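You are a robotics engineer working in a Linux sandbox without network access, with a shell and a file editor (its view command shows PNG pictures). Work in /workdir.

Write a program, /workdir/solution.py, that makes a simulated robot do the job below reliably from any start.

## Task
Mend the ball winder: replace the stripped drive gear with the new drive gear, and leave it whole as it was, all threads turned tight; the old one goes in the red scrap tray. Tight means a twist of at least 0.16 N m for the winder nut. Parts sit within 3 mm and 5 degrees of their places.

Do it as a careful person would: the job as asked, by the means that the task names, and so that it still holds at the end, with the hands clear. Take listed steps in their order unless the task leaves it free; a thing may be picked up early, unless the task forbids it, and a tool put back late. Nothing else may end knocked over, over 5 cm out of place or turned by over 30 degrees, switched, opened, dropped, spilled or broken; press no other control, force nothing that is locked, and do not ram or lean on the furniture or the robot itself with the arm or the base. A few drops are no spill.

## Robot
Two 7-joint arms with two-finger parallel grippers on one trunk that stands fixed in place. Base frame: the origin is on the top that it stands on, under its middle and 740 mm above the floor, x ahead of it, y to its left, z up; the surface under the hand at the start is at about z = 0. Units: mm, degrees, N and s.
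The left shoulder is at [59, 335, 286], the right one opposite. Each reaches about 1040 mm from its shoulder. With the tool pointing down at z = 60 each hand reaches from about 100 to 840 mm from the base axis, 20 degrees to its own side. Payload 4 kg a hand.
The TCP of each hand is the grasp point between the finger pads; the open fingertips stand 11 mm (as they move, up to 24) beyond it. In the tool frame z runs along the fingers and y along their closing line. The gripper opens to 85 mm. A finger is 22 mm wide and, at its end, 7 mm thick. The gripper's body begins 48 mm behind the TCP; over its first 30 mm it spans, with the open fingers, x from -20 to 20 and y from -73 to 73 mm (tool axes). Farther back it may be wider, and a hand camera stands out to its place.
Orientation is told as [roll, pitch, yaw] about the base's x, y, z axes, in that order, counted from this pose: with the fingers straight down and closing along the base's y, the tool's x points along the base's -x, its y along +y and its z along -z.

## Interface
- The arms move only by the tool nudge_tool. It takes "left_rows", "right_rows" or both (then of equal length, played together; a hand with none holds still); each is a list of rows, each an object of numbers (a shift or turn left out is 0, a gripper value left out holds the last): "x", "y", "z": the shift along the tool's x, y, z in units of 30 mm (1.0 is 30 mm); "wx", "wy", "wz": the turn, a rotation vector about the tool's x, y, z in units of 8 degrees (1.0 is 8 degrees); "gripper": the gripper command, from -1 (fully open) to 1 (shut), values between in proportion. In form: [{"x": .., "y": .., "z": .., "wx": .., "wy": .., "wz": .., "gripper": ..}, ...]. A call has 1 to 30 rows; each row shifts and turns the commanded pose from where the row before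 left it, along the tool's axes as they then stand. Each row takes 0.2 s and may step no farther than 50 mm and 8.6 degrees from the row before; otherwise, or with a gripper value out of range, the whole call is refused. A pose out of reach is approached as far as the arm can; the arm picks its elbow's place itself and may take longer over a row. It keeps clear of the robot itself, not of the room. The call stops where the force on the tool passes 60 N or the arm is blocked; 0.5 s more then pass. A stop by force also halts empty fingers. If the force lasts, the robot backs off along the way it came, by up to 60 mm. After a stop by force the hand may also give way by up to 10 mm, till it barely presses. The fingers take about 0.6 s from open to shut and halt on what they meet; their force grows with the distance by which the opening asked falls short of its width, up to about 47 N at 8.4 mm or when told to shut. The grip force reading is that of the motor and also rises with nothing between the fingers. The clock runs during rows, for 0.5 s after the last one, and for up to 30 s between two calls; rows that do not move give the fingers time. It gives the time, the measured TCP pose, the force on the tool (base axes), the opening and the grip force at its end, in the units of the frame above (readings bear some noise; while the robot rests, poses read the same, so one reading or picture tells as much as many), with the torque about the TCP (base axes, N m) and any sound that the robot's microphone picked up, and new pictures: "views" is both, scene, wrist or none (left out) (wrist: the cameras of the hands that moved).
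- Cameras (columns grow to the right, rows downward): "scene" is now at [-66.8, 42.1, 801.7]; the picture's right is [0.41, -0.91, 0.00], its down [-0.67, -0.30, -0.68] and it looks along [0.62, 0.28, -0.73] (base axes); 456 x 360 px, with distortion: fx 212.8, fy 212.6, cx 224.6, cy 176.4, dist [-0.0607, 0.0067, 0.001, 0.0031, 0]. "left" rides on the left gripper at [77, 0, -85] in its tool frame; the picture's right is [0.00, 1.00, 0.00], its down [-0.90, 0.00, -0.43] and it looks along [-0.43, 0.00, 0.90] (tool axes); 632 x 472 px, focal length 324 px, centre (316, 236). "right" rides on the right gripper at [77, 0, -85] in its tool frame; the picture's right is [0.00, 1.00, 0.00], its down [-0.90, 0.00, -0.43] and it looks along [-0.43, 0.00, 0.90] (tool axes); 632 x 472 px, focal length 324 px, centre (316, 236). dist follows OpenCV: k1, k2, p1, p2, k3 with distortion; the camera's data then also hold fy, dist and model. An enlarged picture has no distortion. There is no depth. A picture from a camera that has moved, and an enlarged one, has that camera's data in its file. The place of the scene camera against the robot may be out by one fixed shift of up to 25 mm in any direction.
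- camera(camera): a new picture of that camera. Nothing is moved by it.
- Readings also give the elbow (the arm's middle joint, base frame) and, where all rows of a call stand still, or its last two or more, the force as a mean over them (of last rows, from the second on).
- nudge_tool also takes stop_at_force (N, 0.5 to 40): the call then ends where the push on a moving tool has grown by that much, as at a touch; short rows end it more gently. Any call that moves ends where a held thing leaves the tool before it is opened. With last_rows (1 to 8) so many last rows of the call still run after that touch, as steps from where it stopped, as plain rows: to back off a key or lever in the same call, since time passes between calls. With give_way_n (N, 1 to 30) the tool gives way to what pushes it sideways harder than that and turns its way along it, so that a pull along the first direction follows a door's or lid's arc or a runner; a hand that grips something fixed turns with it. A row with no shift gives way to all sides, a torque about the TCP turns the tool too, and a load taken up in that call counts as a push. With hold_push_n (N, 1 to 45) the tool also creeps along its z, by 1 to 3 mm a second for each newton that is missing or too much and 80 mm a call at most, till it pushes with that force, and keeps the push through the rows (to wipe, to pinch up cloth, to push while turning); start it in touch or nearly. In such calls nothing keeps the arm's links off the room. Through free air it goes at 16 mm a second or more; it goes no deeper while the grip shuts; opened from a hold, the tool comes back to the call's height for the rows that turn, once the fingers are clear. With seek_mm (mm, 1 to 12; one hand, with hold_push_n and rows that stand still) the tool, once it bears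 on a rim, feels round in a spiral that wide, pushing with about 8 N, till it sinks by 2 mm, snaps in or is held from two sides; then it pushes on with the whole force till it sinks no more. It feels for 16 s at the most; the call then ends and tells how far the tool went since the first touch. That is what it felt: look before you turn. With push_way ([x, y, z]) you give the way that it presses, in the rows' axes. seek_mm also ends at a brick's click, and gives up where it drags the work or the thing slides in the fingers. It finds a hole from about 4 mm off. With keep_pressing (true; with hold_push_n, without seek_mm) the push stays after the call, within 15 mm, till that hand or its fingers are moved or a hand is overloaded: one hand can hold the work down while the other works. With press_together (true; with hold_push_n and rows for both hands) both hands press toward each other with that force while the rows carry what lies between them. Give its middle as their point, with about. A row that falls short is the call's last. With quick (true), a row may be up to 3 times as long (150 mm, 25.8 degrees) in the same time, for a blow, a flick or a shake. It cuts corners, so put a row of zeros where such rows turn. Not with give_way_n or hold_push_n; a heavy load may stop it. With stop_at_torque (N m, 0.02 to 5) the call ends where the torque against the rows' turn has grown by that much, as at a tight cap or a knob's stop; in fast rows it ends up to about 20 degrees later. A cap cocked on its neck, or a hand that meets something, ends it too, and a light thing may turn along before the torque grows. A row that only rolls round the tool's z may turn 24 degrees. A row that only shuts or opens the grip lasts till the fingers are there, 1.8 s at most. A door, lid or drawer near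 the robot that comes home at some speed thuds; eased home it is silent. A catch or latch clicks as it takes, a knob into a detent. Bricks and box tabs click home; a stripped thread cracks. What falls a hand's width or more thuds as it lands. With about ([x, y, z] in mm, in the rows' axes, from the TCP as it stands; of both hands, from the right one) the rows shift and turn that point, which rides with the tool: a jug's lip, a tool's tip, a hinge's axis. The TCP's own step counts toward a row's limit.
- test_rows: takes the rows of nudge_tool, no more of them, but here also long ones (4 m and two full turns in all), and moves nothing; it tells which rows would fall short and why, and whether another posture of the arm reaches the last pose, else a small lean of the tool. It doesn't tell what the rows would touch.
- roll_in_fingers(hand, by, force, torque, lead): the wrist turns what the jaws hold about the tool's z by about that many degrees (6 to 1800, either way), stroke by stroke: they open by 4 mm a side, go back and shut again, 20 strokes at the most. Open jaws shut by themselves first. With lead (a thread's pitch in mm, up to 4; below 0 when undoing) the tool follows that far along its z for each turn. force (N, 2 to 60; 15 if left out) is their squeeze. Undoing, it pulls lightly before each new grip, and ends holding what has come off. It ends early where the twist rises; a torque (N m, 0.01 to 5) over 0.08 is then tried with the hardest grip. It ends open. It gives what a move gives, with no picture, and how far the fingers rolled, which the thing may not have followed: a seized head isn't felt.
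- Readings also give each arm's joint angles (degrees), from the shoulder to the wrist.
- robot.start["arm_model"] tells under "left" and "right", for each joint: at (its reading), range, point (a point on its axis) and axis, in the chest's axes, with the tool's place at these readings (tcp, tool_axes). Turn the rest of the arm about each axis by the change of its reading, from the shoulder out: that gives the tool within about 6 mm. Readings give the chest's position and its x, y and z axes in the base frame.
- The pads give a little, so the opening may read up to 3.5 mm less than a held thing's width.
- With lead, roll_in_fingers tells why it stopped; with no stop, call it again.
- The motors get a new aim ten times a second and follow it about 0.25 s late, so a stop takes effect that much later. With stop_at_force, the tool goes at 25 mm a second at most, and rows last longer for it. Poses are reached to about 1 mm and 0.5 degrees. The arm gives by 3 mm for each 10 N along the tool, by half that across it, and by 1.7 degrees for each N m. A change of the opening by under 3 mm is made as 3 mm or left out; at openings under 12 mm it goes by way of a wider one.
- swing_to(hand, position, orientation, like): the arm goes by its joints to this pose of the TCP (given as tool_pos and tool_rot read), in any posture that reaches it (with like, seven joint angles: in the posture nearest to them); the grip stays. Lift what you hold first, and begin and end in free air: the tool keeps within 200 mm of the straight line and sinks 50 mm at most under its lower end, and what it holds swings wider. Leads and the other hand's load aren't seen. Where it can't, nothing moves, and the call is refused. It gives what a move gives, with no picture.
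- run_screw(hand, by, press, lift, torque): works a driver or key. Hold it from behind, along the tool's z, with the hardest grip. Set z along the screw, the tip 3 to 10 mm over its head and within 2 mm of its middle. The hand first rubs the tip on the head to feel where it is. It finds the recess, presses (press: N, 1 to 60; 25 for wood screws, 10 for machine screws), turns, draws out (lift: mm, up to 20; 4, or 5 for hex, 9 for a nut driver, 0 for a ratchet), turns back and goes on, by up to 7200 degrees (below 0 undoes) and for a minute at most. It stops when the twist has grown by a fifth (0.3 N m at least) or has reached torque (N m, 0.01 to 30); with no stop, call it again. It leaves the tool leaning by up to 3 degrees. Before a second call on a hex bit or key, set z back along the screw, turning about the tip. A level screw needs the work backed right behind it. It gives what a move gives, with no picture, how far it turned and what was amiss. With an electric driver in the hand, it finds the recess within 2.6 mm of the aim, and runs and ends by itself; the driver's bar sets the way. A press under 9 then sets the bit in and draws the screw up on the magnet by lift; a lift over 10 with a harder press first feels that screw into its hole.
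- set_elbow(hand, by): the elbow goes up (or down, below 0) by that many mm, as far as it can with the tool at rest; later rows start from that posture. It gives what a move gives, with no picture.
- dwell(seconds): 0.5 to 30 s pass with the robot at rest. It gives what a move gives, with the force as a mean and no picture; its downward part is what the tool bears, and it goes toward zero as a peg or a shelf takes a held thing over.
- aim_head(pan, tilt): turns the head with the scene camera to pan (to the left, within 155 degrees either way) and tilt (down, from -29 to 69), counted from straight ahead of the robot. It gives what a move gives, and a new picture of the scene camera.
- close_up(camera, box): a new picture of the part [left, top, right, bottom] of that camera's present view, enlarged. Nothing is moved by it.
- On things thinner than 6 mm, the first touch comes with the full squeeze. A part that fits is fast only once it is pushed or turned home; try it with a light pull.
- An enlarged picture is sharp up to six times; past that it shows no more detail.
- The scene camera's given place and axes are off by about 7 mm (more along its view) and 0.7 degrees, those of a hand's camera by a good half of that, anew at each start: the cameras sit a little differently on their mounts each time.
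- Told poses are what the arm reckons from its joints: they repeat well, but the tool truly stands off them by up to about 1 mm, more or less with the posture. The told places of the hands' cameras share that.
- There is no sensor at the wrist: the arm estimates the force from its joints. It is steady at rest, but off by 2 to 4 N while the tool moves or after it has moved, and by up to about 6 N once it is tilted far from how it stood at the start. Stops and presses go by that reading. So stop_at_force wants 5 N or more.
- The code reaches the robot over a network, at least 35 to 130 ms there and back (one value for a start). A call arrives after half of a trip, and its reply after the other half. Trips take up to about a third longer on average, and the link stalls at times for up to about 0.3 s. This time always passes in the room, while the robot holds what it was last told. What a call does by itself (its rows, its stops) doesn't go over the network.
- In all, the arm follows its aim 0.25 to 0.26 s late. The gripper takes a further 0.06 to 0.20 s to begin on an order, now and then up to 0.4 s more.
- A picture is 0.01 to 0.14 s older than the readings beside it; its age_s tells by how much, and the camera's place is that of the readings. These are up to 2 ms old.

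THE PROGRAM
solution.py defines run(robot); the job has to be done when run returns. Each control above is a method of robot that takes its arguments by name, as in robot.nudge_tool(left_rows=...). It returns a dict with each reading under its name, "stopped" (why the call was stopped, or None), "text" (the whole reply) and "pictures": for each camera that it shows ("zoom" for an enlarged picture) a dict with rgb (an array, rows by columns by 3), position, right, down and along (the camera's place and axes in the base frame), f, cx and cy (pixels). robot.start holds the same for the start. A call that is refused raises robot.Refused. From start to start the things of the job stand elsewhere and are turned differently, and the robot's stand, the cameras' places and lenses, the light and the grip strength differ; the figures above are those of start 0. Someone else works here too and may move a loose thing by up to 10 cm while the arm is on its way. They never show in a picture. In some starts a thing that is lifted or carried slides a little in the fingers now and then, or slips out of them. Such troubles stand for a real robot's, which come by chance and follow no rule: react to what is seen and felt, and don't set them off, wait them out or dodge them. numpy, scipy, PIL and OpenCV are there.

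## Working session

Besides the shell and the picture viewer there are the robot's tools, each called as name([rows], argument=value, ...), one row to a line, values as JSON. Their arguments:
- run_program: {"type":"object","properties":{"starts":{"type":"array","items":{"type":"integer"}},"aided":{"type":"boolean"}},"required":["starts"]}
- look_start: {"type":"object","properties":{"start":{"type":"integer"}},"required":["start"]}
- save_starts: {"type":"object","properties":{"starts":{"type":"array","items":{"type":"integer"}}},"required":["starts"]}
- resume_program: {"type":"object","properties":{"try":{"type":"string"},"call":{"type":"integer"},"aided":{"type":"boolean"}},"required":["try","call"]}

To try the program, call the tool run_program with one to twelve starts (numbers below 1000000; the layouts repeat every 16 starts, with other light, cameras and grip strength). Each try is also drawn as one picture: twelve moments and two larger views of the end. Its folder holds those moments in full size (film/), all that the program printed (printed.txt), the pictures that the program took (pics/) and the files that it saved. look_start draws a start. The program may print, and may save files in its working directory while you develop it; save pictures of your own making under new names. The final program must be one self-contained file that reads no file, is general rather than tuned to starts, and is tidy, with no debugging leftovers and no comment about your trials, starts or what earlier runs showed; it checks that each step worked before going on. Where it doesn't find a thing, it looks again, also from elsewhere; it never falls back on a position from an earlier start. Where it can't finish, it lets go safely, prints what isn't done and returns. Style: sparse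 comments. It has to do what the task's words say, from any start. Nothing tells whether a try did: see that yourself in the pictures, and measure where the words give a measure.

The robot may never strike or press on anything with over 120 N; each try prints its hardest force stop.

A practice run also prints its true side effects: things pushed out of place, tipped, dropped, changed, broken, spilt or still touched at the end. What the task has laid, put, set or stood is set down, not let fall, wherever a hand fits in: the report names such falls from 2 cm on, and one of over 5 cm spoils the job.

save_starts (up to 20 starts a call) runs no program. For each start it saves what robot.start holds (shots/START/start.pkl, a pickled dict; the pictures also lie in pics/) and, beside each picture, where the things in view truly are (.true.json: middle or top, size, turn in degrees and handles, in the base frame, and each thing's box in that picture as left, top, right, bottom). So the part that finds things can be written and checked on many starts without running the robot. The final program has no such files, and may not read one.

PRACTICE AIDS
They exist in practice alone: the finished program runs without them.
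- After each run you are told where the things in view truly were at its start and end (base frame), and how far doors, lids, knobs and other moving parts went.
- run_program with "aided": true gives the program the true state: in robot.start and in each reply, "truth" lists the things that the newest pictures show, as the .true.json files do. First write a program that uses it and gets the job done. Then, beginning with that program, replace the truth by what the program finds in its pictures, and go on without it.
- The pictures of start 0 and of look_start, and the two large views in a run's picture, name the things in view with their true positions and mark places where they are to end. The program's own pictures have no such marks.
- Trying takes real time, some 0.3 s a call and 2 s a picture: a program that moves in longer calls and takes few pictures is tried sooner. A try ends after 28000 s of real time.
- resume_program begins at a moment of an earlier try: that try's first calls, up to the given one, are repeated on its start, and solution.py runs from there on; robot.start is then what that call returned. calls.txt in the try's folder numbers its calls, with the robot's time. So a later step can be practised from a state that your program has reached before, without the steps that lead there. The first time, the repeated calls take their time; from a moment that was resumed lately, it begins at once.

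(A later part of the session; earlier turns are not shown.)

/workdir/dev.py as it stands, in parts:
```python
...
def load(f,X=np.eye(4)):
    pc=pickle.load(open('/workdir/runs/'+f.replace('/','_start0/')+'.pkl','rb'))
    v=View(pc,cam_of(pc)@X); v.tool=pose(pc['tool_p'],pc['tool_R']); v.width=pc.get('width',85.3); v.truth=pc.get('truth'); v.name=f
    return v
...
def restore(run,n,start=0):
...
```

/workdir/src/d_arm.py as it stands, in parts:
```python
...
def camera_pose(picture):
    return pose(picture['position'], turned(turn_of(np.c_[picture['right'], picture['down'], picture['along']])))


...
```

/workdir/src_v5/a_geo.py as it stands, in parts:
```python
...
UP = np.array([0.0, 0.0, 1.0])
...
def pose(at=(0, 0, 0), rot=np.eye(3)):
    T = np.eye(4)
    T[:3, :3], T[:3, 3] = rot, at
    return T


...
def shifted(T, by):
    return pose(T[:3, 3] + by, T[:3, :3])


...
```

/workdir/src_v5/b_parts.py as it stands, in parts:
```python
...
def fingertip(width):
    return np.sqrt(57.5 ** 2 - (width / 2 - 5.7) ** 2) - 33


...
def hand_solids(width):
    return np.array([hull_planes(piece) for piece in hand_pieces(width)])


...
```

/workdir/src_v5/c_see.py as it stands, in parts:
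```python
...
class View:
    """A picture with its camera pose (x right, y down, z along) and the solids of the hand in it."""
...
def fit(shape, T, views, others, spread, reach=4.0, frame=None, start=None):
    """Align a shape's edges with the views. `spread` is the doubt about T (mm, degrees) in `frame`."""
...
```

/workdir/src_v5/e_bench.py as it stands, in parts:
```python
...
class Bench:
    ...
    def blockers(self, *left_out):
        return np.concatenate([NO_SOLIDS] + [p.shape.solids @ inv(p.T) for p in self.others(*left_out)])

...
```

```bash
cd /workdir; head -8 runs/037_start114/printed.txt; cat runs/035_start114/pics/184_left.json | head -c 600; echo; cat > /tmp/t.py <<'EOF'
exec(open('/workdir/dev.py').read())
j,b,views=restore('036_start114',31,2)
p=b.old; print(j.W(p.T),j.W(j.arm.pose))
for n in (184,191):
    c=json.load(open('/workdir/runs/035_start114/pics/%d_left.json'%n)); 
    pic=dict(rgb=cv2.imread('/workdir/runs/035_start114/pics/%d_left.png'%n)[:,:,::-1],f=views[0].f,cx=views[0].centre[0]+.5,cy=views[0].centre[1]+.5)
    cam=camera_pose(c); tool=cam@inv(j.arm.mount)
    v=View(pic,cam@b.correction,hand_solids(22)[:-1]@inv(tool))
    before=tool@b.grip; pads=tool@pose((0,0,fingertip(22)-8)); others=b.blockers(p)
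    print(j.W(tool),j.W(before))
    t=time.time()
    for drop in (0,5,10,15,20,25,30):
        for spread in ((5,.5,5,.7,10,2),(5,.5,12,.7,10,6)):
            f=fit(p.shape,before,[v],others,spread,5,pads,shifted(before,-UP*drop)); print(drop,j.W(f.T),'%.2f %.0f'%(f.score,f.seen))
    print(time.time()-t)
EOF
python3 /tmp/t.py; for s in 105 115; do awk '{printf "%s:%s ", $2, substr($4,1,1)}' runs/035_start$s/calls.txt | cut -d' ' -f175-300; echo; done
```

```text
start 312.1 [486.3, 246.4, 78.2] [1.6, 0.6, -0.8] 
[17.2, 34.4, 9.6, 107.3, -9.5, 39.0, -1.6]
-- 3.5 11
 down 313.4 [487.2, 246.3, 77.1] [1.2, 1.0, -0.5] stopped in row 3 (left hand): 
 down 314.6 [486.9, 246.3, 77.2] [0.9, 0.7, -1.4] stopped in row 3 (left hand): 
 down 315.8 [487.2, 246.2, 77.1] [1.7, 0.8, 0.8] stopped in row 3 (left hand): 
 down 317.1 [486.9, 246.2, 77.1] [1.1, 0.5, -1.0] stopped in row 4 (left hand): 
 up 318.1 [486.0, 245.7, 112.4] [0.9, 1.4, -1.9] 
{"position": [561.6, 247.8, 161.5], "right": [-0.0051, -1.0, 0.0058], "down": [-0.9047, 0.0071, 0.4261], "along": [-0.4261, -0.003, -0.9046], "f": 324.5, "cx": 316.0, "cy": 236.0, "age_s": 0.026}
[-290.52    0.3    30.84    0.      0.15   -0.34] [-290.54    0.29   68.21 -166.28   68.89   -0.35]
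[-289.08    0.36   65.56  165.95  -68.69    0.19] [-289.22    0.15   28.19   -0.34    0.4    -0.31]
0 [-289.02    0.21   29.25    2.52    2.4    -0.78] 0.11 749
0 [-289.      0.21   29.25    2.51    2.35   -0.79] 0.11 749
5 [-288.66    0.01   26.33    0.34   -0.14   -0.71] 0.10 737
5 [-288.57    0.02   26.14    0.41   -0.09   -0.66] 0.11 738
10 [-289.34    0.56   19.17    1.37    1.77   -0.26] 0.11 713
10 [-289.11    0.63   17.45    0.51    1.41   -0.66] 0.11 706
15 [-289.82    0.07   12.16    3.      4.45    0.6 ] 0.18 692
15 [-289.98    0.07   10.24    2.11    4.3     0.71] 0.20 684
20 [-290.62   -0.71    7.98    1.47    3.59    1.56] 0.31 671
20 [-290.77   -1.21    5.95   -0.29    2.28    1.88] 0.37 650
25 [-286.78   -3.62    9.87    0.1    -0.36   -1.87] 0.15 688
25 [-290.66   -0.61    2.84    0.26   -0.27   -1.19] 0.25 640
30 [-286.85   -2.84   10.17    0.21    0.92   -0.21] 0.11 699
30 [-289.14   -1.39    3.94   -0.2     1.36    0.93] 0.23 670
0.6288013458251953
[-289.75   -2.01   67.54  165.87  -68.59   -0.24] [-290.09   -2.23   30.16   -0.34    0.7    -0.27]
0 [-291.03   -2.05   29.67    1.47    2.4    -0.28] 0.10 738
0 [-290.99   -2.06   29.76    1.53    2.46   -0.3 ] 0.10 739
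5 [-290.56   -1.95   26.95    0.64    1.36   -1.01] 0.09 725
5 [-290.63   -1.99   26.72    0.6     1.42   -0.98] 0.10 723
10 [-289.98   -2.47   20.06    2.      3.48   -0.69] 0.10 707
10 [-290.12   -2.43   17.92    2.25    3.11   -0.89] 0.11 704
15 [-289.56   -2.53   16.1     1.56    2.43   -0.44] 0.12 700
15 [-289.99   -2.83   13.86    0.44    1.47    0.1 ] 0.13 693
20 [-290.93   -3.04    9.52    2.59    3.28   -0.61] 0.27 674
20 [-291.35   -3.98    4.65   -0.5     0.05    0.11] 0.74 646
25 [-291.35   -3.99    4.67   -0.5     0.05    0.11] 0.74 646
25 [-291.35   -3.98    4.66   -0.5     0.04    0.11] 0.75 643
30 [-291.35   -3.99    4.67   -0.5     0.05    0.11] 0.74 646
30 [-291.35   -3.99    4.66   -0.5     0.04    0.11] 0.75 644
0.6182498931884766
333.9:c 336.5:n 337.3:n 338.9:n 340.2:n 341.3:d 341.4:c 342.4:n 343.4:n 345.2:n 346.5:n 347.6:d 347.7:c 348.9:n 349.7:n 351.5:n 352.8:n 353.9:d 354.1:c 355.0:n 356.8:n 358.0:n 359.2:d 359.3:c 360.2:n 361.3:n 363.1:n 364.4:n 365.5:d 365.6:c 366.6:n 367.5:n 369.3:n 370.6:n 371.7:d 371.8:c 372.8:n 373.6:n 375.6:n 376.9:n 378.0:d 378.1:c 379.1:n 379.9:n 381.5:n 382.8:n 383.9:d 384.0:c 385.0:n 385.8:n 387.4:n 388.7:n 389.8:d 389.9:c 391.0:n 391.8:n 393.4:n 394.7:n 395.8:d 395.9:c 396.9:n 397.7:n 399.4:n 400.6:n 402.8:n 407.5:n 408.7:d 408.8:c 410.9:n 412.1:n 413.8:n 414.9:d 415.0:c 416.0:n 417.1:d 417.2:c 419.3:n 420.4:n 422.1:n 423.4:n 428.1:n 429.2:d 429.3:c 430.2:n 432.7:n 433.5:n 435.3:n 437.0:n 438.2:n 439.8:n 441.0:d 441.1:c 443.4:n 444.6:n 445.8:d 445.9:c 446.0:c 448.5:n 449.7:n 450.9:d 451.0:c 451.1:c 453.2:n 454.3:n 455.5:n 456.8:n 460.0:n 461.1:d 461.3:c 461.4:c 463.3:n 464.2:n 465.8:n 467.5:n 468.5:n 470.1:n 471.3:d 471.4:c 471.6:c 474.4:n 475.7:n 476.8:d 477.0:c 477.1:c 479.2:n 480.4:n

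334.9:n 336.1:n 340.9:n 342.0:d 342.2:c 344.7:n 345.7:n 347.3:n 349.2:n 350.1:n 351.5:n 352.6:d 352.8:c 353.9:n 355.0:n 356.7:n 358.0:n 359.1:d 359.3:c 360.2:n 361.1:n 362.8:n 364.0:n 365.1:d 365.3:c 366.3:n 367.1:n 368.8:n 370.7:n 371.5:n 372.9:n 374.1:d 374.2:c 375.4:n 376.2:n 378.0:n 379.3:n 380.4:d 380.6:c 381.7:n 382.6:n 384.2:n 385.5:n 386.6:d 386.9:c 388.0:n 388.9:n 390.5:n 391.7:n 392.9:d 393.0:c 394.0:n 395.8:n 397.1:n 398.2:d 398.4:c 399.3:n 400.2:n 402.0:n 403.2:n 404.4:d 404.5:c 405.6:n 406.4:n 408.1:n 409.3:n 410.4:d 410.6:c 411.5:n 413.1:n 415.0:n 416.4:n 419.2:n 423.9:n 425.1:d 425.2:c 426.1:n 428.1:n 429.3:n 431.0:n 432.1:d 432.3:c 433.4:n 434.6:d 434.7:c 436.8:n 437.8:n 439.6:n 440.8:n 445.6:n 446.7:d 446.8:c 449.5:n 450.4:n 452.2:n 453.8:n 455.1:n 456.7:n 457.8:d 458.0:c 460.2:n 461.7:n 462.9:d 463.0:c 463.2:c 465.6:n 466.9:n 468.0:d 468.1:c 468.3:c 470.6:n 471.7:n 473.0:n 474.3:n 477.6:n 478.8:d 478.9:c 479.1:c 481.5:n 482.4:n 484.0:n 485.6:n 486.7:n 488.3:n 489.5:d 489.6:c
```

```bash
cd /workdir && ls && cat build.sh && wc -l src/*.py && diff -r src src_v5 && echo same
```

```text
__pycache__
base.py
build.sh
bundle.py
dbg.py
dev.py
drop.py
j7.py
joints.py
loc_cases.pkl
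loc_cases.py
loc_eval.py
mkdrop.py
mkdrop.sh
mkres.sh
mont.py
ortho.py
pics
plan_eval.py
rep.sh
res.py
runs
shots
solution.py
solution_025.py
solution_035.py
src
src_v1
src_v2
src_v3
src_v4
src_v5
start0
sub.py
tab.py
#!/bin/bash
cd /workdir; cat src/[a-z]_*.py > solution.py
for a in "$@"; do cat $a.py >> solution.py; done
python3 -m py_compile solution.py && wc -l solution.py
  207 src/a_geo.py
   96 src/b_parts.py
  291 src/c_see.py
  158 src/d_arm.py
  399 src/e_bench.py
  616 src/f_job.py
 1767 total
same
```

```bash
cd /workdir && cat src/e_bench.py
```

```text
# ---------------------------------------------------------------- what lies where

BOARD = np.array([[-410.0, -110.0], [410.0, 230.0]])
GRID_MIDDLE, GRID_SPAN, CELL = np.array([0.0, 80.0, 0.0]), np.array([600.0, 400.0, 0.0]), 4.0
CONVINCING, CERTAIN = 0.36, 0.55
LEANS = [side * lean for lean in (12, 25, 35, 42, 50, 58, 66, 75, 90, 105, 122, 130, 145, 160) for side in (1, -1)] + [0, 180]
ROUND, FLATS = range(0, 360, 15), (0, 180)
ROOMS = (16, 7)

# Where pads can take a part: at x, between two heights, across this width, from these sides.
Site = namedtuple('Site', 'x low high width spins')


class Hold:
    """A tool pose in a part's frame, from the point midway between the pads and how far the fingertips pass it."""

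    def __init__(self, point, rot, beyond, width, room, cost):
        self.T = pose(point + (beyond - fingertip(width)) * rot[:, 2], rot)
        self.point, self.width, self.opening, self.cost = point, width, min(85, int(width + room)), cost + 16 - room


def site_holds(site, best_lean, cost):
    for spin, lean, room in product(site.spins, LEANS, ROOMS):
        angle = np.radians(min(abs(lean), 180 - abs(lean)))
        beyond = min(6.0, 11 * np.tan(angle))
        inset = 11 * np.sin(angle) + beyond * np.cos(angle)
        point = np.array([site.x, 0, site.low + inset if abs(lean) <= 90 else site.high - inset])
        yield Hold(point, hand_turn(spin + 180, lean), beyond, site.width, room,
                   cost + abs(lean - best_lean) / 8 + (3 if spin and site.spins is not ROUND else 0))


def rough_holds(part, outward):
    """Holds from above on any two opposite spots of a part as it lies."""
    middle, along = part.shape.middle(), heading(part.T[:3, 2 if part.round else 0])
    points = np.r_[part.shape.skin[:, :3], part.shape.edges[:, :3]] - middle
    for yaw, slant in product(ROUND, (0, 15, 30, 45)):
        rot = part.T[:3, :3].T @ turned(outward * slant) @ hand_turn(along + yaw)
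        local = points @ rot
        for x in np.linspace(local[:, 0].min(), local[:, 0].max(), 11)[1:-1]:
            near_pads = local[np.abs(local[:, 0] - x) < 14]
            for tip in near_pads[:, 2].min() + np.array([8, 11, 16, 24, 34]):
                wide = near_pads[near_pads[:, 2] < tip + 3]
                pinched = wide[(np.abs(wide[:, 0] - x) < 10) & (wide[:, 2] < tip - 1)]
                width = np.ptp(pinched[:, 1]) if len(pinched) else 0
                if not 5 < width < 74 or np.ptp(wide[:, 1]) > width + 1.5:
                    continue
                left, right = (pinched[np.abs(pinched[:, 1] - y) < 1.2].mean(0) for y in (pinched[:, 1].min(), pinched[:, 1].max()))
                skew, (_, y, z) = np.linalg.norm((right - left)[::2]) / width, (left + right) / 2
                if skew < 0.8:
                    cost = 8 * skew + np.hypot(x, y) / 6 + 30 / (tip - z)
                    yield from (Hold(middle + rot @ (x, y, z), rot, tip - z, width, room, cost) for room in ROOMS)


class Part:
    """A thing on the bench. Seat, entry and park are given in the frame of the winder's base.

    entry is the height of the foot where the close fit begins, period its symmetry about the vertical,
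    lean the best slant of the hand, tumble the largest tilt that a fall may leave it at.
    """

    def __init__(self, name, shape, seat=None, entry=0, park=None, sites=(), period=360, lean=0, tumble=0):
        self.name, self.shape, self.entry, self.park = name, shape, entry, park
        self.sites, self.period, self.tumble = sites, period, tumble
        self.seat = None if seat is None else pose(seat)
        self.round = bool(sites) and sites[0].spins is ROUND
        self.holds = [hold for k, site in enumerate(sites) for hold in site_holds(site, lean, 6 * k)]
        self.mounted = False
        self.T = None

    def points(self, count=400):
        return self.shape.skin[::max(1, len(self.shape.skin) // count), :3]

    def middle(self):
        return carry(self.T, self.shape.middle())

    def toppled(self):
        return self.tumble > 90 and tilt_of(self.T) > 35


def joined(parts, frame=np.eye(4)):
    shape = Shape()
    for part in parts:
        shape.join(part.shape, inv(frame) @ part.T)
    return shape


class Bench:
    def __init__(self, arm):
        self.arm, self.light, self.correction = arm, Light(), np.eye(4)
        gear = dict(seat=(GEAR_X, 0, 20), entry=81, park=(230, 130), period=90, tumble=66,
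                    sites=[Site(0, 12.5, 32, 24, ROUND)])
        self.old = Part('stripped drive gear', gear_shape(YELLOW), **gear)
        self.new = Part('new drive gear', gear_shape(WHITE), lean=35, **gear)
        self.bridge = Part('bridge', bridge_shape(), (0, 0, 40), entry=54, park=(-245, 150), tumble=90,
                           sites=[Site(x, 2, 10, 42, FLATS) for x in (0, 30, -55, 55)])
        self.crank = Part('crank', crank_shape(), (GEAR_X, 0, 54), entry=66, park=(-20, 190), tumble=180,
                          sites=[Site(-15, 2, 10, 30, FLATS), Site(-22, 2, 10, 76, (90, 270))])
        self.nut = Part('nut', nut_shape(), (GEAR_X, 0, 67), entry=81, park=(-35, 120), period=90, tumble=180,
                        sites=[Site(0, 4, 12, 27.5, ROUND)])
        self.bobbin = Part('bobbin', bobbin_shape(), (PINION_X, 0, 54), entry=85, park=(100, 150), period=90,
                           lean=25, tumble=180, sites=[Site(0, 38, 55, 37, ROUND)])
        self.base = Part('base', base_shape(), (0, 0, 0))
        self.pinion = Part('pinion', pinion_shape(), (PINION_X, 0, 20), period=90)
        self.tray = Part('scrap tray', tray_shape(), park=(-290, 0), period=90)
        self.parts = [self.base, self.pinion, self.old, self.bridge, self.crank, self.nut, self.bobbin, self.new, self.tray]
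        self.drivers = {self.crank: self.new, self.bobbin: self.pinion}
        self.square, self.bearings = square_shape(WHITE), bearings_shape()
        self.home = None
        self.held, self.grip = None, None

    def others(self, *left_out):
        return [p for p in self.parts if p.T is not None and p not in left_out]

    def blockers(self, *left_out):
        return np.concatenate([NO_SOLIDS] + [p.shape.solids @ inv(p.T) for p in self.others(*left_out)])

    def surfaces(self, *left_out):
        return np.concatenate([carry(p.T, p.shape.skin[:, :3]) for p in self.others(*left_out)])

    def on_board(self, points, margin=0.0):
        flat = carry(inv(self.home), points)[..., :2]
        return np.all((flat > BOARD[0] + margin) & (flat < BOARD[1] - margin), axis=-1)

    def floor(self, points):
        """The height of the mat, of the table round it, and of the leaning leaflet and the basket behind it."""
        along, across, _ = np.moveaxis(carry(inv(self.home), points), -1, 0)
        behind = BOARD[0, 1] - 24 - across
        clutter = np.clip(1.8 * behind, 85 * (along < -120), 290) * (behind > 0)
        return self.home[2, 3] + (clutter - BOARD_HEIGHT) * ~self.on_board(points, -3)

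    def heights(self, margin, *left_out):
        """A function that gives the height of whatever stands within `margin` of each point."""
        count = (2 * GRID_SPAN[:2] / CELL + 1).astype(int)

        def cells(points):
            index = ((carry(inv(self.home), points) - GRID_MIDDLE + GRID_SPAN)[..., :2] / CELL).round().astype(int)
            return tuple(np.moveaxis(np.clip(index, 0, count - 1), -1, 0))

        grid = self.floor(carry(self.home, lattice(GRID_MIDDLE, GRID_SPAN, CELL))).reshape(count)
        points = self.surfaces(*left_out)
        np.maximum.at(grid, cells(points), points[:, 2])
        grid = ndimage.maximum_filter(grid, 2 * int(round(margin / CELL)) + 1)
        return lambda points: grid[cells(points)]

    def grounded(self, tool, width):
        points = carry(tool, hand_points(width))
        return np.any(points[:, 2] < self.floor(points) + 1)

    def touches(self, tool, width, points, margin=1.5):
        """Whether the hand at this pose would touch any of the points."""
        points = carry(inv(tool), points[np.linalg.norm(points - carry(tool, (0, 0, -100)), axis=1) < 200])
        for piece, planes in zip(hand_pieces(width), hand_solids(width)):
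            close = points[np.all((points > piece.min(0) - margin) & (points < piece.max(0) + margin), axis=1)]
            if np.any((close @ planes[:, :3].T + planes[:, 3]).max(1) < margin):
                return True
        return False

    def flat(self, T, level=0.0):
        return upright((T[0, 3], T[1, 3], self.home[2, 3] + level), yaw_of(T))

    def laid(self, part, spot, rot):
        """The pose of a part that lies on the mat, turned like this, with its middle over a spot."""
        at = spot - rot @ part.shape.middle()
        return pose((at[0], at[1], self.home[2, 3] - (part.shape.skin[:, :3] @ rot[2]).min()), rot)

    def look(self, *details):
        """A picture from the hand, and an enlarged one round each (point, radius)."""
        arm = self.arm
        picture = arm.picture()
        camera, hand = arm.pose @ arm.mount @ self.correction, hand_solids(arm.width)[:-1] @ inv(arm.pose)
        views = [View(picture, camera, hand)]
        for point, radius in details:
            pixel, depth = views[0].project(point)
            half = views[0].size / 2 / np.clip(depth * views[0].size[1] / (2 * radius * views[0].f), 1.2, 5)
            middle = np.clip(pixel, half, views[0].size - half)
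            views.append(View(arm.picture(np.r_[middle - half, middle + half]), camera, hand))
        if self.held:
            self.held.T = arm.pose @ self.grip
        return views

    # ---- the winder

    def winder(self):
        members = [p for p in self.parts if p.mounted]
        return joined(members, self.base.T), members

    def put_winder(self, T):
        change = T @ inv(self.base.T)
        for p in self.parts:
            if p.mounted:
                p.T = change @ p.T

    def find_winder(self, view, around):
        for p in self.parts[:7]:
            p.T, p.mounted = p.seat, True
        shape, _ = self.winder()
        around = np.r_[around[:2], BOARD_HEIGHT + shape.middle()[2]]
        clues = Clues(view, self.light, (WOOD, YELLOW, BROWN, TEAL), Shape(), lambda points, margin=0: True)
        guesses = sweep(shape, [clues], attitudes(8, 0, 360), 8, lattice(around, (150, 150, 0), 4), 0, around, 3)
        found = best_fit(shape, [T for _, T in guesses], [view], NO_SOLIDS, (12, 12, 15, 0.5, 0.5, 5), 14)
        self.put_winder(found.T)
        self.home = upright(found.T[:3, 3], yaw_of(found.T))
        return found.score > 0.3

    def calibrate(self, shots, reach):
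        """Solve for the camera's mount and the winder's place from (view, told camera pose) shots."""
        shape, _ = self.winder()
        seen = []
        for view, told in shots:
            view.camera = told @ self.correction
            found = fit(shape, self.home, [view], NO_SOLIDS, (6, 6, 6, 0.7, 0.7, 0.7), reach)
            if found.score > 0.3:
                doubt = inv(found.information + 0.01 * np.eye(6)) + np.diag([0.35] * 3 + [0.07] * 3) ** 2
                seen.append((told, inv(view.camera) @ found.T, inv(np.linalg.cholesky(doubt))))

        def misfit(x):
            errors = [scale @ twist_of(inv(upright(x[6:9], x[9])) @ told @ twist(x[:6]) @ relative) for told, relative, scale in seen]
            return np.concatenate(errors + [x[:6] / [4, 4, 7, 0.45, 0.45, 0.45], [(x[8] - BOARD_HEIGHT) / 4]])

        x = least_squares(misfit, np.r_[twist_of(self.correction), self.home[:3, 3], yaw_of(self.home)], loss='soft_l1', f_scale=2).x
        self.correction, self.home = twist(x[:6]), upright(x[6:9], x[9])
        self.put_winder(self.home)
        return len(seen)

    def sample_mat(self, views):
        points, tones = carry(self.home, lattice((0, 150, 0), (380, 60, 0), 10)), []
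        for view in views:
            pixels = view.project(points)[0]
            tones.append(view.sample(view.tones, pixels)[view.holds(pixels) & (pixels[:, 1] < 0.55 * view.size[1])])
        self.light = Light(np.median(np.concatenate(tones), axis=0), 0.02)

    def track_winder(self, views):
        shape, members = self.winder()
        found = fit(shape, self.home, views, self.blockers(*members), (1.2, 1.2, 0.5, 0.08, 0.08, 0.3), 3.5, start=self.base.T)
        if found.score > CONVINCING and found.seen > 100:
            self.put_winder(found.T)

    # ---- single parts

    def match(self, part, starts, views, spread, reach):
        """The best edge fit from these poses, trying also the turns that the part's outline leaves open."""
        turns = {self.old: (0, -2, 2), self.new: (0, -2, 2), self.bobbin: (0, -22, 22, 45), self.bridge: (0, 180),
                 self.pinion: range(-45, 45, 9)}.get(part, (0,))
        if part is self.nut:
            spread = (*spread[:5], 0.05)
        others = self.blockers(part)
        fits = [fit(part.shape, T @ upright((0, 0, 0), turn), views, others, spread, reach) for T in starts for turn in turns]
        if part is self.bridge:
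            return max(fits, key=lambda found: found.score + agreement(self.bearings, found.T, views[0], others))
        return max(fits, key=lambda found: found.score)

    def convinces(self, part, found, views):
        paint, share = paint_match(part.shape, found.T, views[0], self.blockers(part), self.light)
        return found.score > CONVINCING and found.seen > 25 and (paint > 0.3 or share < 0.15 or found.score > CERTAIN)

    def square_up(self, part, views):
        """The teeth tell a gear's turn only within a tooth; its square tells the rest."""
        others, scores = self.blockers(part), []
        turns = [part.T @ upright((0, 0, 0), 6 * k) for k in range(-7, 8)]
        for T in turns:
            solids = np.r_[others, part.shape.solids @ inv(T)]
            scores.append(agreement(self.square, T, views[-1], solids))
        scores[7] += 0.03
        part.T = turns[int(np.argmax(scores))]

    def on_mat(self, T):
        return tilt_of(T) < 3 and abs(T[2, 3] - self.home[2, 3]) < 2.5

    def measure(self, part, views, reach=4.0):
        """Refine the pose of a part that is about where it is believed to be; tells whether it is."""
        if part.mounted:
            self.track_winder(views)
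            found = self.match(part, [part.T], views, (1.5, 1.5, 2, 1.5, 1.5, 3), reach)
        elif self.on_mat(part.T):
            found = self.match(part, [self.flat(part.T)], views, (4, 4, 0.6, 0.15, 0.15, 4), reach)
        else:
            found = self.match(part, [part.T], views, (2, 2, 2, 2, 2, 4), reach)
        if not self.convinces(part, found, views):
            return False
        part.T = found.T
        if part is self.new and len(views) > 1:
            self.square_up(part, views)
        return True

    def gap(self, part, T):
        """How far a part at T is from resting on something; below zero it is sunk into it."""
        points = carry(T, part.points(1500))
        gaps = [(points @ planes[:, :3].T + planes[:, 3]).max(1).min() for planes in self.blockers(part)]
        return min((points[:, 2] - self.home[2, 3] + BOARD_HEIGHT * ~self.on_board(points)).min(), *gaps)

    def guesses(self, part, views, places, around, tilts):
        """Scored poses that suit the unexplained colours and edges, for each of these limits on the tilt."""
        paints, known = set(part.shape.paint) - {-1}, joined(self.others(part))
        clues = [Clues(view, self.light, list(paints), known, self.on_board) for view in views]
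        step = np.clip(1700 / part.shape.size().max(), 9, 24)
        floor = self.home[2, 3] - BOARD_HEIGHT * ~self.on_board(places, part.shape.size().max() / 3)
        found, points = [], part.points()
        for tilt in tilts:
            rotations = [rot for rot in attitudes(step, tilt, 1 if part.round else part.period) if np.ptp(points @ rot[2]) < 140]
            found += sweep(part.shape, clues, rotations, step, places, floor, around, 6 if tilt else 4)
        return sorted(found, key=lambda guess: -guess[0])

    def board_places(self, view, height, span):
        """Places all over the board about this height, and the one in the middle of the view."""
        places = carry(self.home, lattice((*BOARD.mean(0), height), (*np.ptp(BOARD, axis=0) / 2 + 30, span), 4 if span == 0 else 6))
        return places, view.ground(view.size[None] * [0.5, 0.4], self.home[2, 3] + height)[0]

    def search(self, part, views):
        """Look for a part standing upright anywhere on the mat."""
        fits = []
        for score, T in self.guesses(part, views[:1], *self.board_places(views[0], part.shape.middle()[2], 0), [0]):
            if score > 0.1:
                T = self.match(part, [self.flat(T)], views, (6, 6, 1, 0.2, 0.2, 10), 9).T
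                fits.append(self.match(part, [self.flat(T)], views, (3, 3, 0.8, 0.2, 0.2, 3), 3))
        for found in sorted(fits, key=lambda found: -found.score):
            if found.score > 0.5 and self.convinces(part, found, views) and self.gap(part, found.T) > -3:
                part.T, part.mounted = found.T, False
                return True
        return False

    def leads(self, part, view, tried):
        """The likeliest untried places in a view of a part that may lie in any way."""
        places, around = self.board_places(view, 30, 24)
        for _ in range(3):
            for spot in tried:
                places = places[np.linalg.norm((places - spot)[:, :2], axis=1) > 55]
            score, T = self.guesses(part, [view], places, around, [part.tumble])[0]
            if score < 0.2:
                return
            tried.append(carry(T, part.shape.middle()))
            yield tried[-1]

    def settle(self, part, T, views):
        """Fit a freely lying part from a rough pose; gives a rating and the pose."""
        others, middle = self.blockers(part), pose(part.shape.middle())
        T = fit(part.shape, T, views, others, (5, 5, 5, 10, 10, 10), 3 + part.shape.size().max() / 20, T @ middle).T
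        T = self.match(part, [T], views, (3, 3, 3, 4, 4, 4), 3).T
        singly = [fit(part.shape, T, [view], others, (0.7,) * 6, 1.5, T @ middle) for view in views]
        edges = sum(found.score * found.seen for found in singly) / (sum(found.seen for found in singly) + 20)
        paint = np.median([paint_match(part.shape, T, view, others, self.light)[0] for view in views])
        return edges + 0.2 * (paint - 0.8) - 0.05 * np.clip(abs(self.gap(part, T)) - 1.5, 0, 5), T

    def locate(self, part, views, spot):
        """Find a part that lies in any way near a spot, from views of several sides."""
        size, middle = part.shape.size().max(), pose(part.shape.middle())
        around = np.r_[spot[:2], self.home[2, 3] + 35]
        places = lattice(around + 20 * UP, (60 + size / 4, 60 + size / 4, 55), 2.5 + size / 80)
        guesses = self.guesses(part, views, places, around, {0, part.tumble})
        rating, T = max((self.settle(part, T, views) for _, T in guesses), key=lambda item: item[0])
        rough, chance = guesses[0], np.random.default_rng()
        for k in range(90 if rough[0] > 0.35 else 0):
            if rating > CERTAIN:
                break
            start, flip, turn = ((T, 0, 600), (rough[1], 0, 1800), (T, 180, 150))[k % (3 if part.tumble > 90 else 2)]
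            jolt = twist(chance.normal(size=6) * np.repeat([2, turn / size], 3)) @ pose(rot=turned((flip, 0, 0)))
            rating, T = max((rating, T), self.settle(part, start @ middle @ jolt @ inv(middle), views), key=lambda item: item[0])
        if rating < CONVINCING:
            return False
        part.T = T
        part.mounted = part.seat is not None and tilt_of(T) < 8 and np.linalg.norm((T - self.base.T @ part.seat)[:2, 3]) < 3 \
            and (self.base.T @ part.seat)[2, 3] - 3 < T[2, 3] < self.base.T[2, 3] + part.entry - 2
        return True

    def track_held(self, views):
        """Measure how the held part sits in the fingers; tells whether it was recognised."""
        part, tool = self.held, self.arm.pose
        pads = tool @ pose((0, 0, fingertip(self.arm.width) - 8))
        others, before = self.blockers(part), part.T
        loose = (2.5, 0.5, 2.5, 0.5, 3, 2 if part.round and part is not self.nut else 0.5)
        found = fit(part.shape, before, views, others, loose, 3.5, pads)
        if found.score < 0.5 or not near(found.T, before, 1.5, 1.0):
            slides = [pads @ twist(np.array([0, 0, 0, 0, turn, 0.0])) @ inv(pads) @ shifted(before, -UP * drop)
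                      for turn in (0, -5, 5, -11, 11, -18, 18) for drop in (0, 5)]
            wide = (5, 0.5, 5, 0.7, 10, loose[5])
            fits = [found] + [fit(part.shape, before, views, others, wide, 5, pads, T) for T in slides]
            found = max(fits, key=lambda f: f.score - 0.005 * apart(f.T, before)[1])
        if found.score < 0.3:
            return False
        # One camera judges depth poorly: a small change along its line of sight is not believed.
        sight = unit(pads[:3, 3] - views[0].camera[:3, 3])
        depth = sight @ (carry(found.T @ inv(before), pads[:3, 3]) - pads[:3, 3])
        part.T = shifted(found.T, -sight * np.clip(0.8 * depth, -1, 1))
        if part is self.new and len(views) > 1:
            self.square_up(part, views)
        self.grip = inv(tool) @ part.T
        return True

    def mat_is_free(self, part, T, view):
        """Whether the mat shows bare all round the place where a part is to lie."""
        skin = carry(inv(self.home) @ T, part.points()) * [1, 1, 0]
        points = carry(self.home, lattice((skin.min(0) + skin.max(0)) / 2, np.ptp(skin, axis=0) / 2 + (12, 12, 0), 5))
        pixels = view.project(points)[0]
        seen = view.holds(pixels) & self.on_board(points, 4)
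        seen &= ~hidden(points, view.camera[:3, 3], np.r_[view.hand, self.blockers()], -2)
        if seen.sum() < 10:
            return True
        tones = view.sample(view.tones, pixels[seen])
        return np.mean(np.max([self.light.agree(tones, p) for p in PAINTS if p != MAT], axis=0) > 0.7) < 0.08
```

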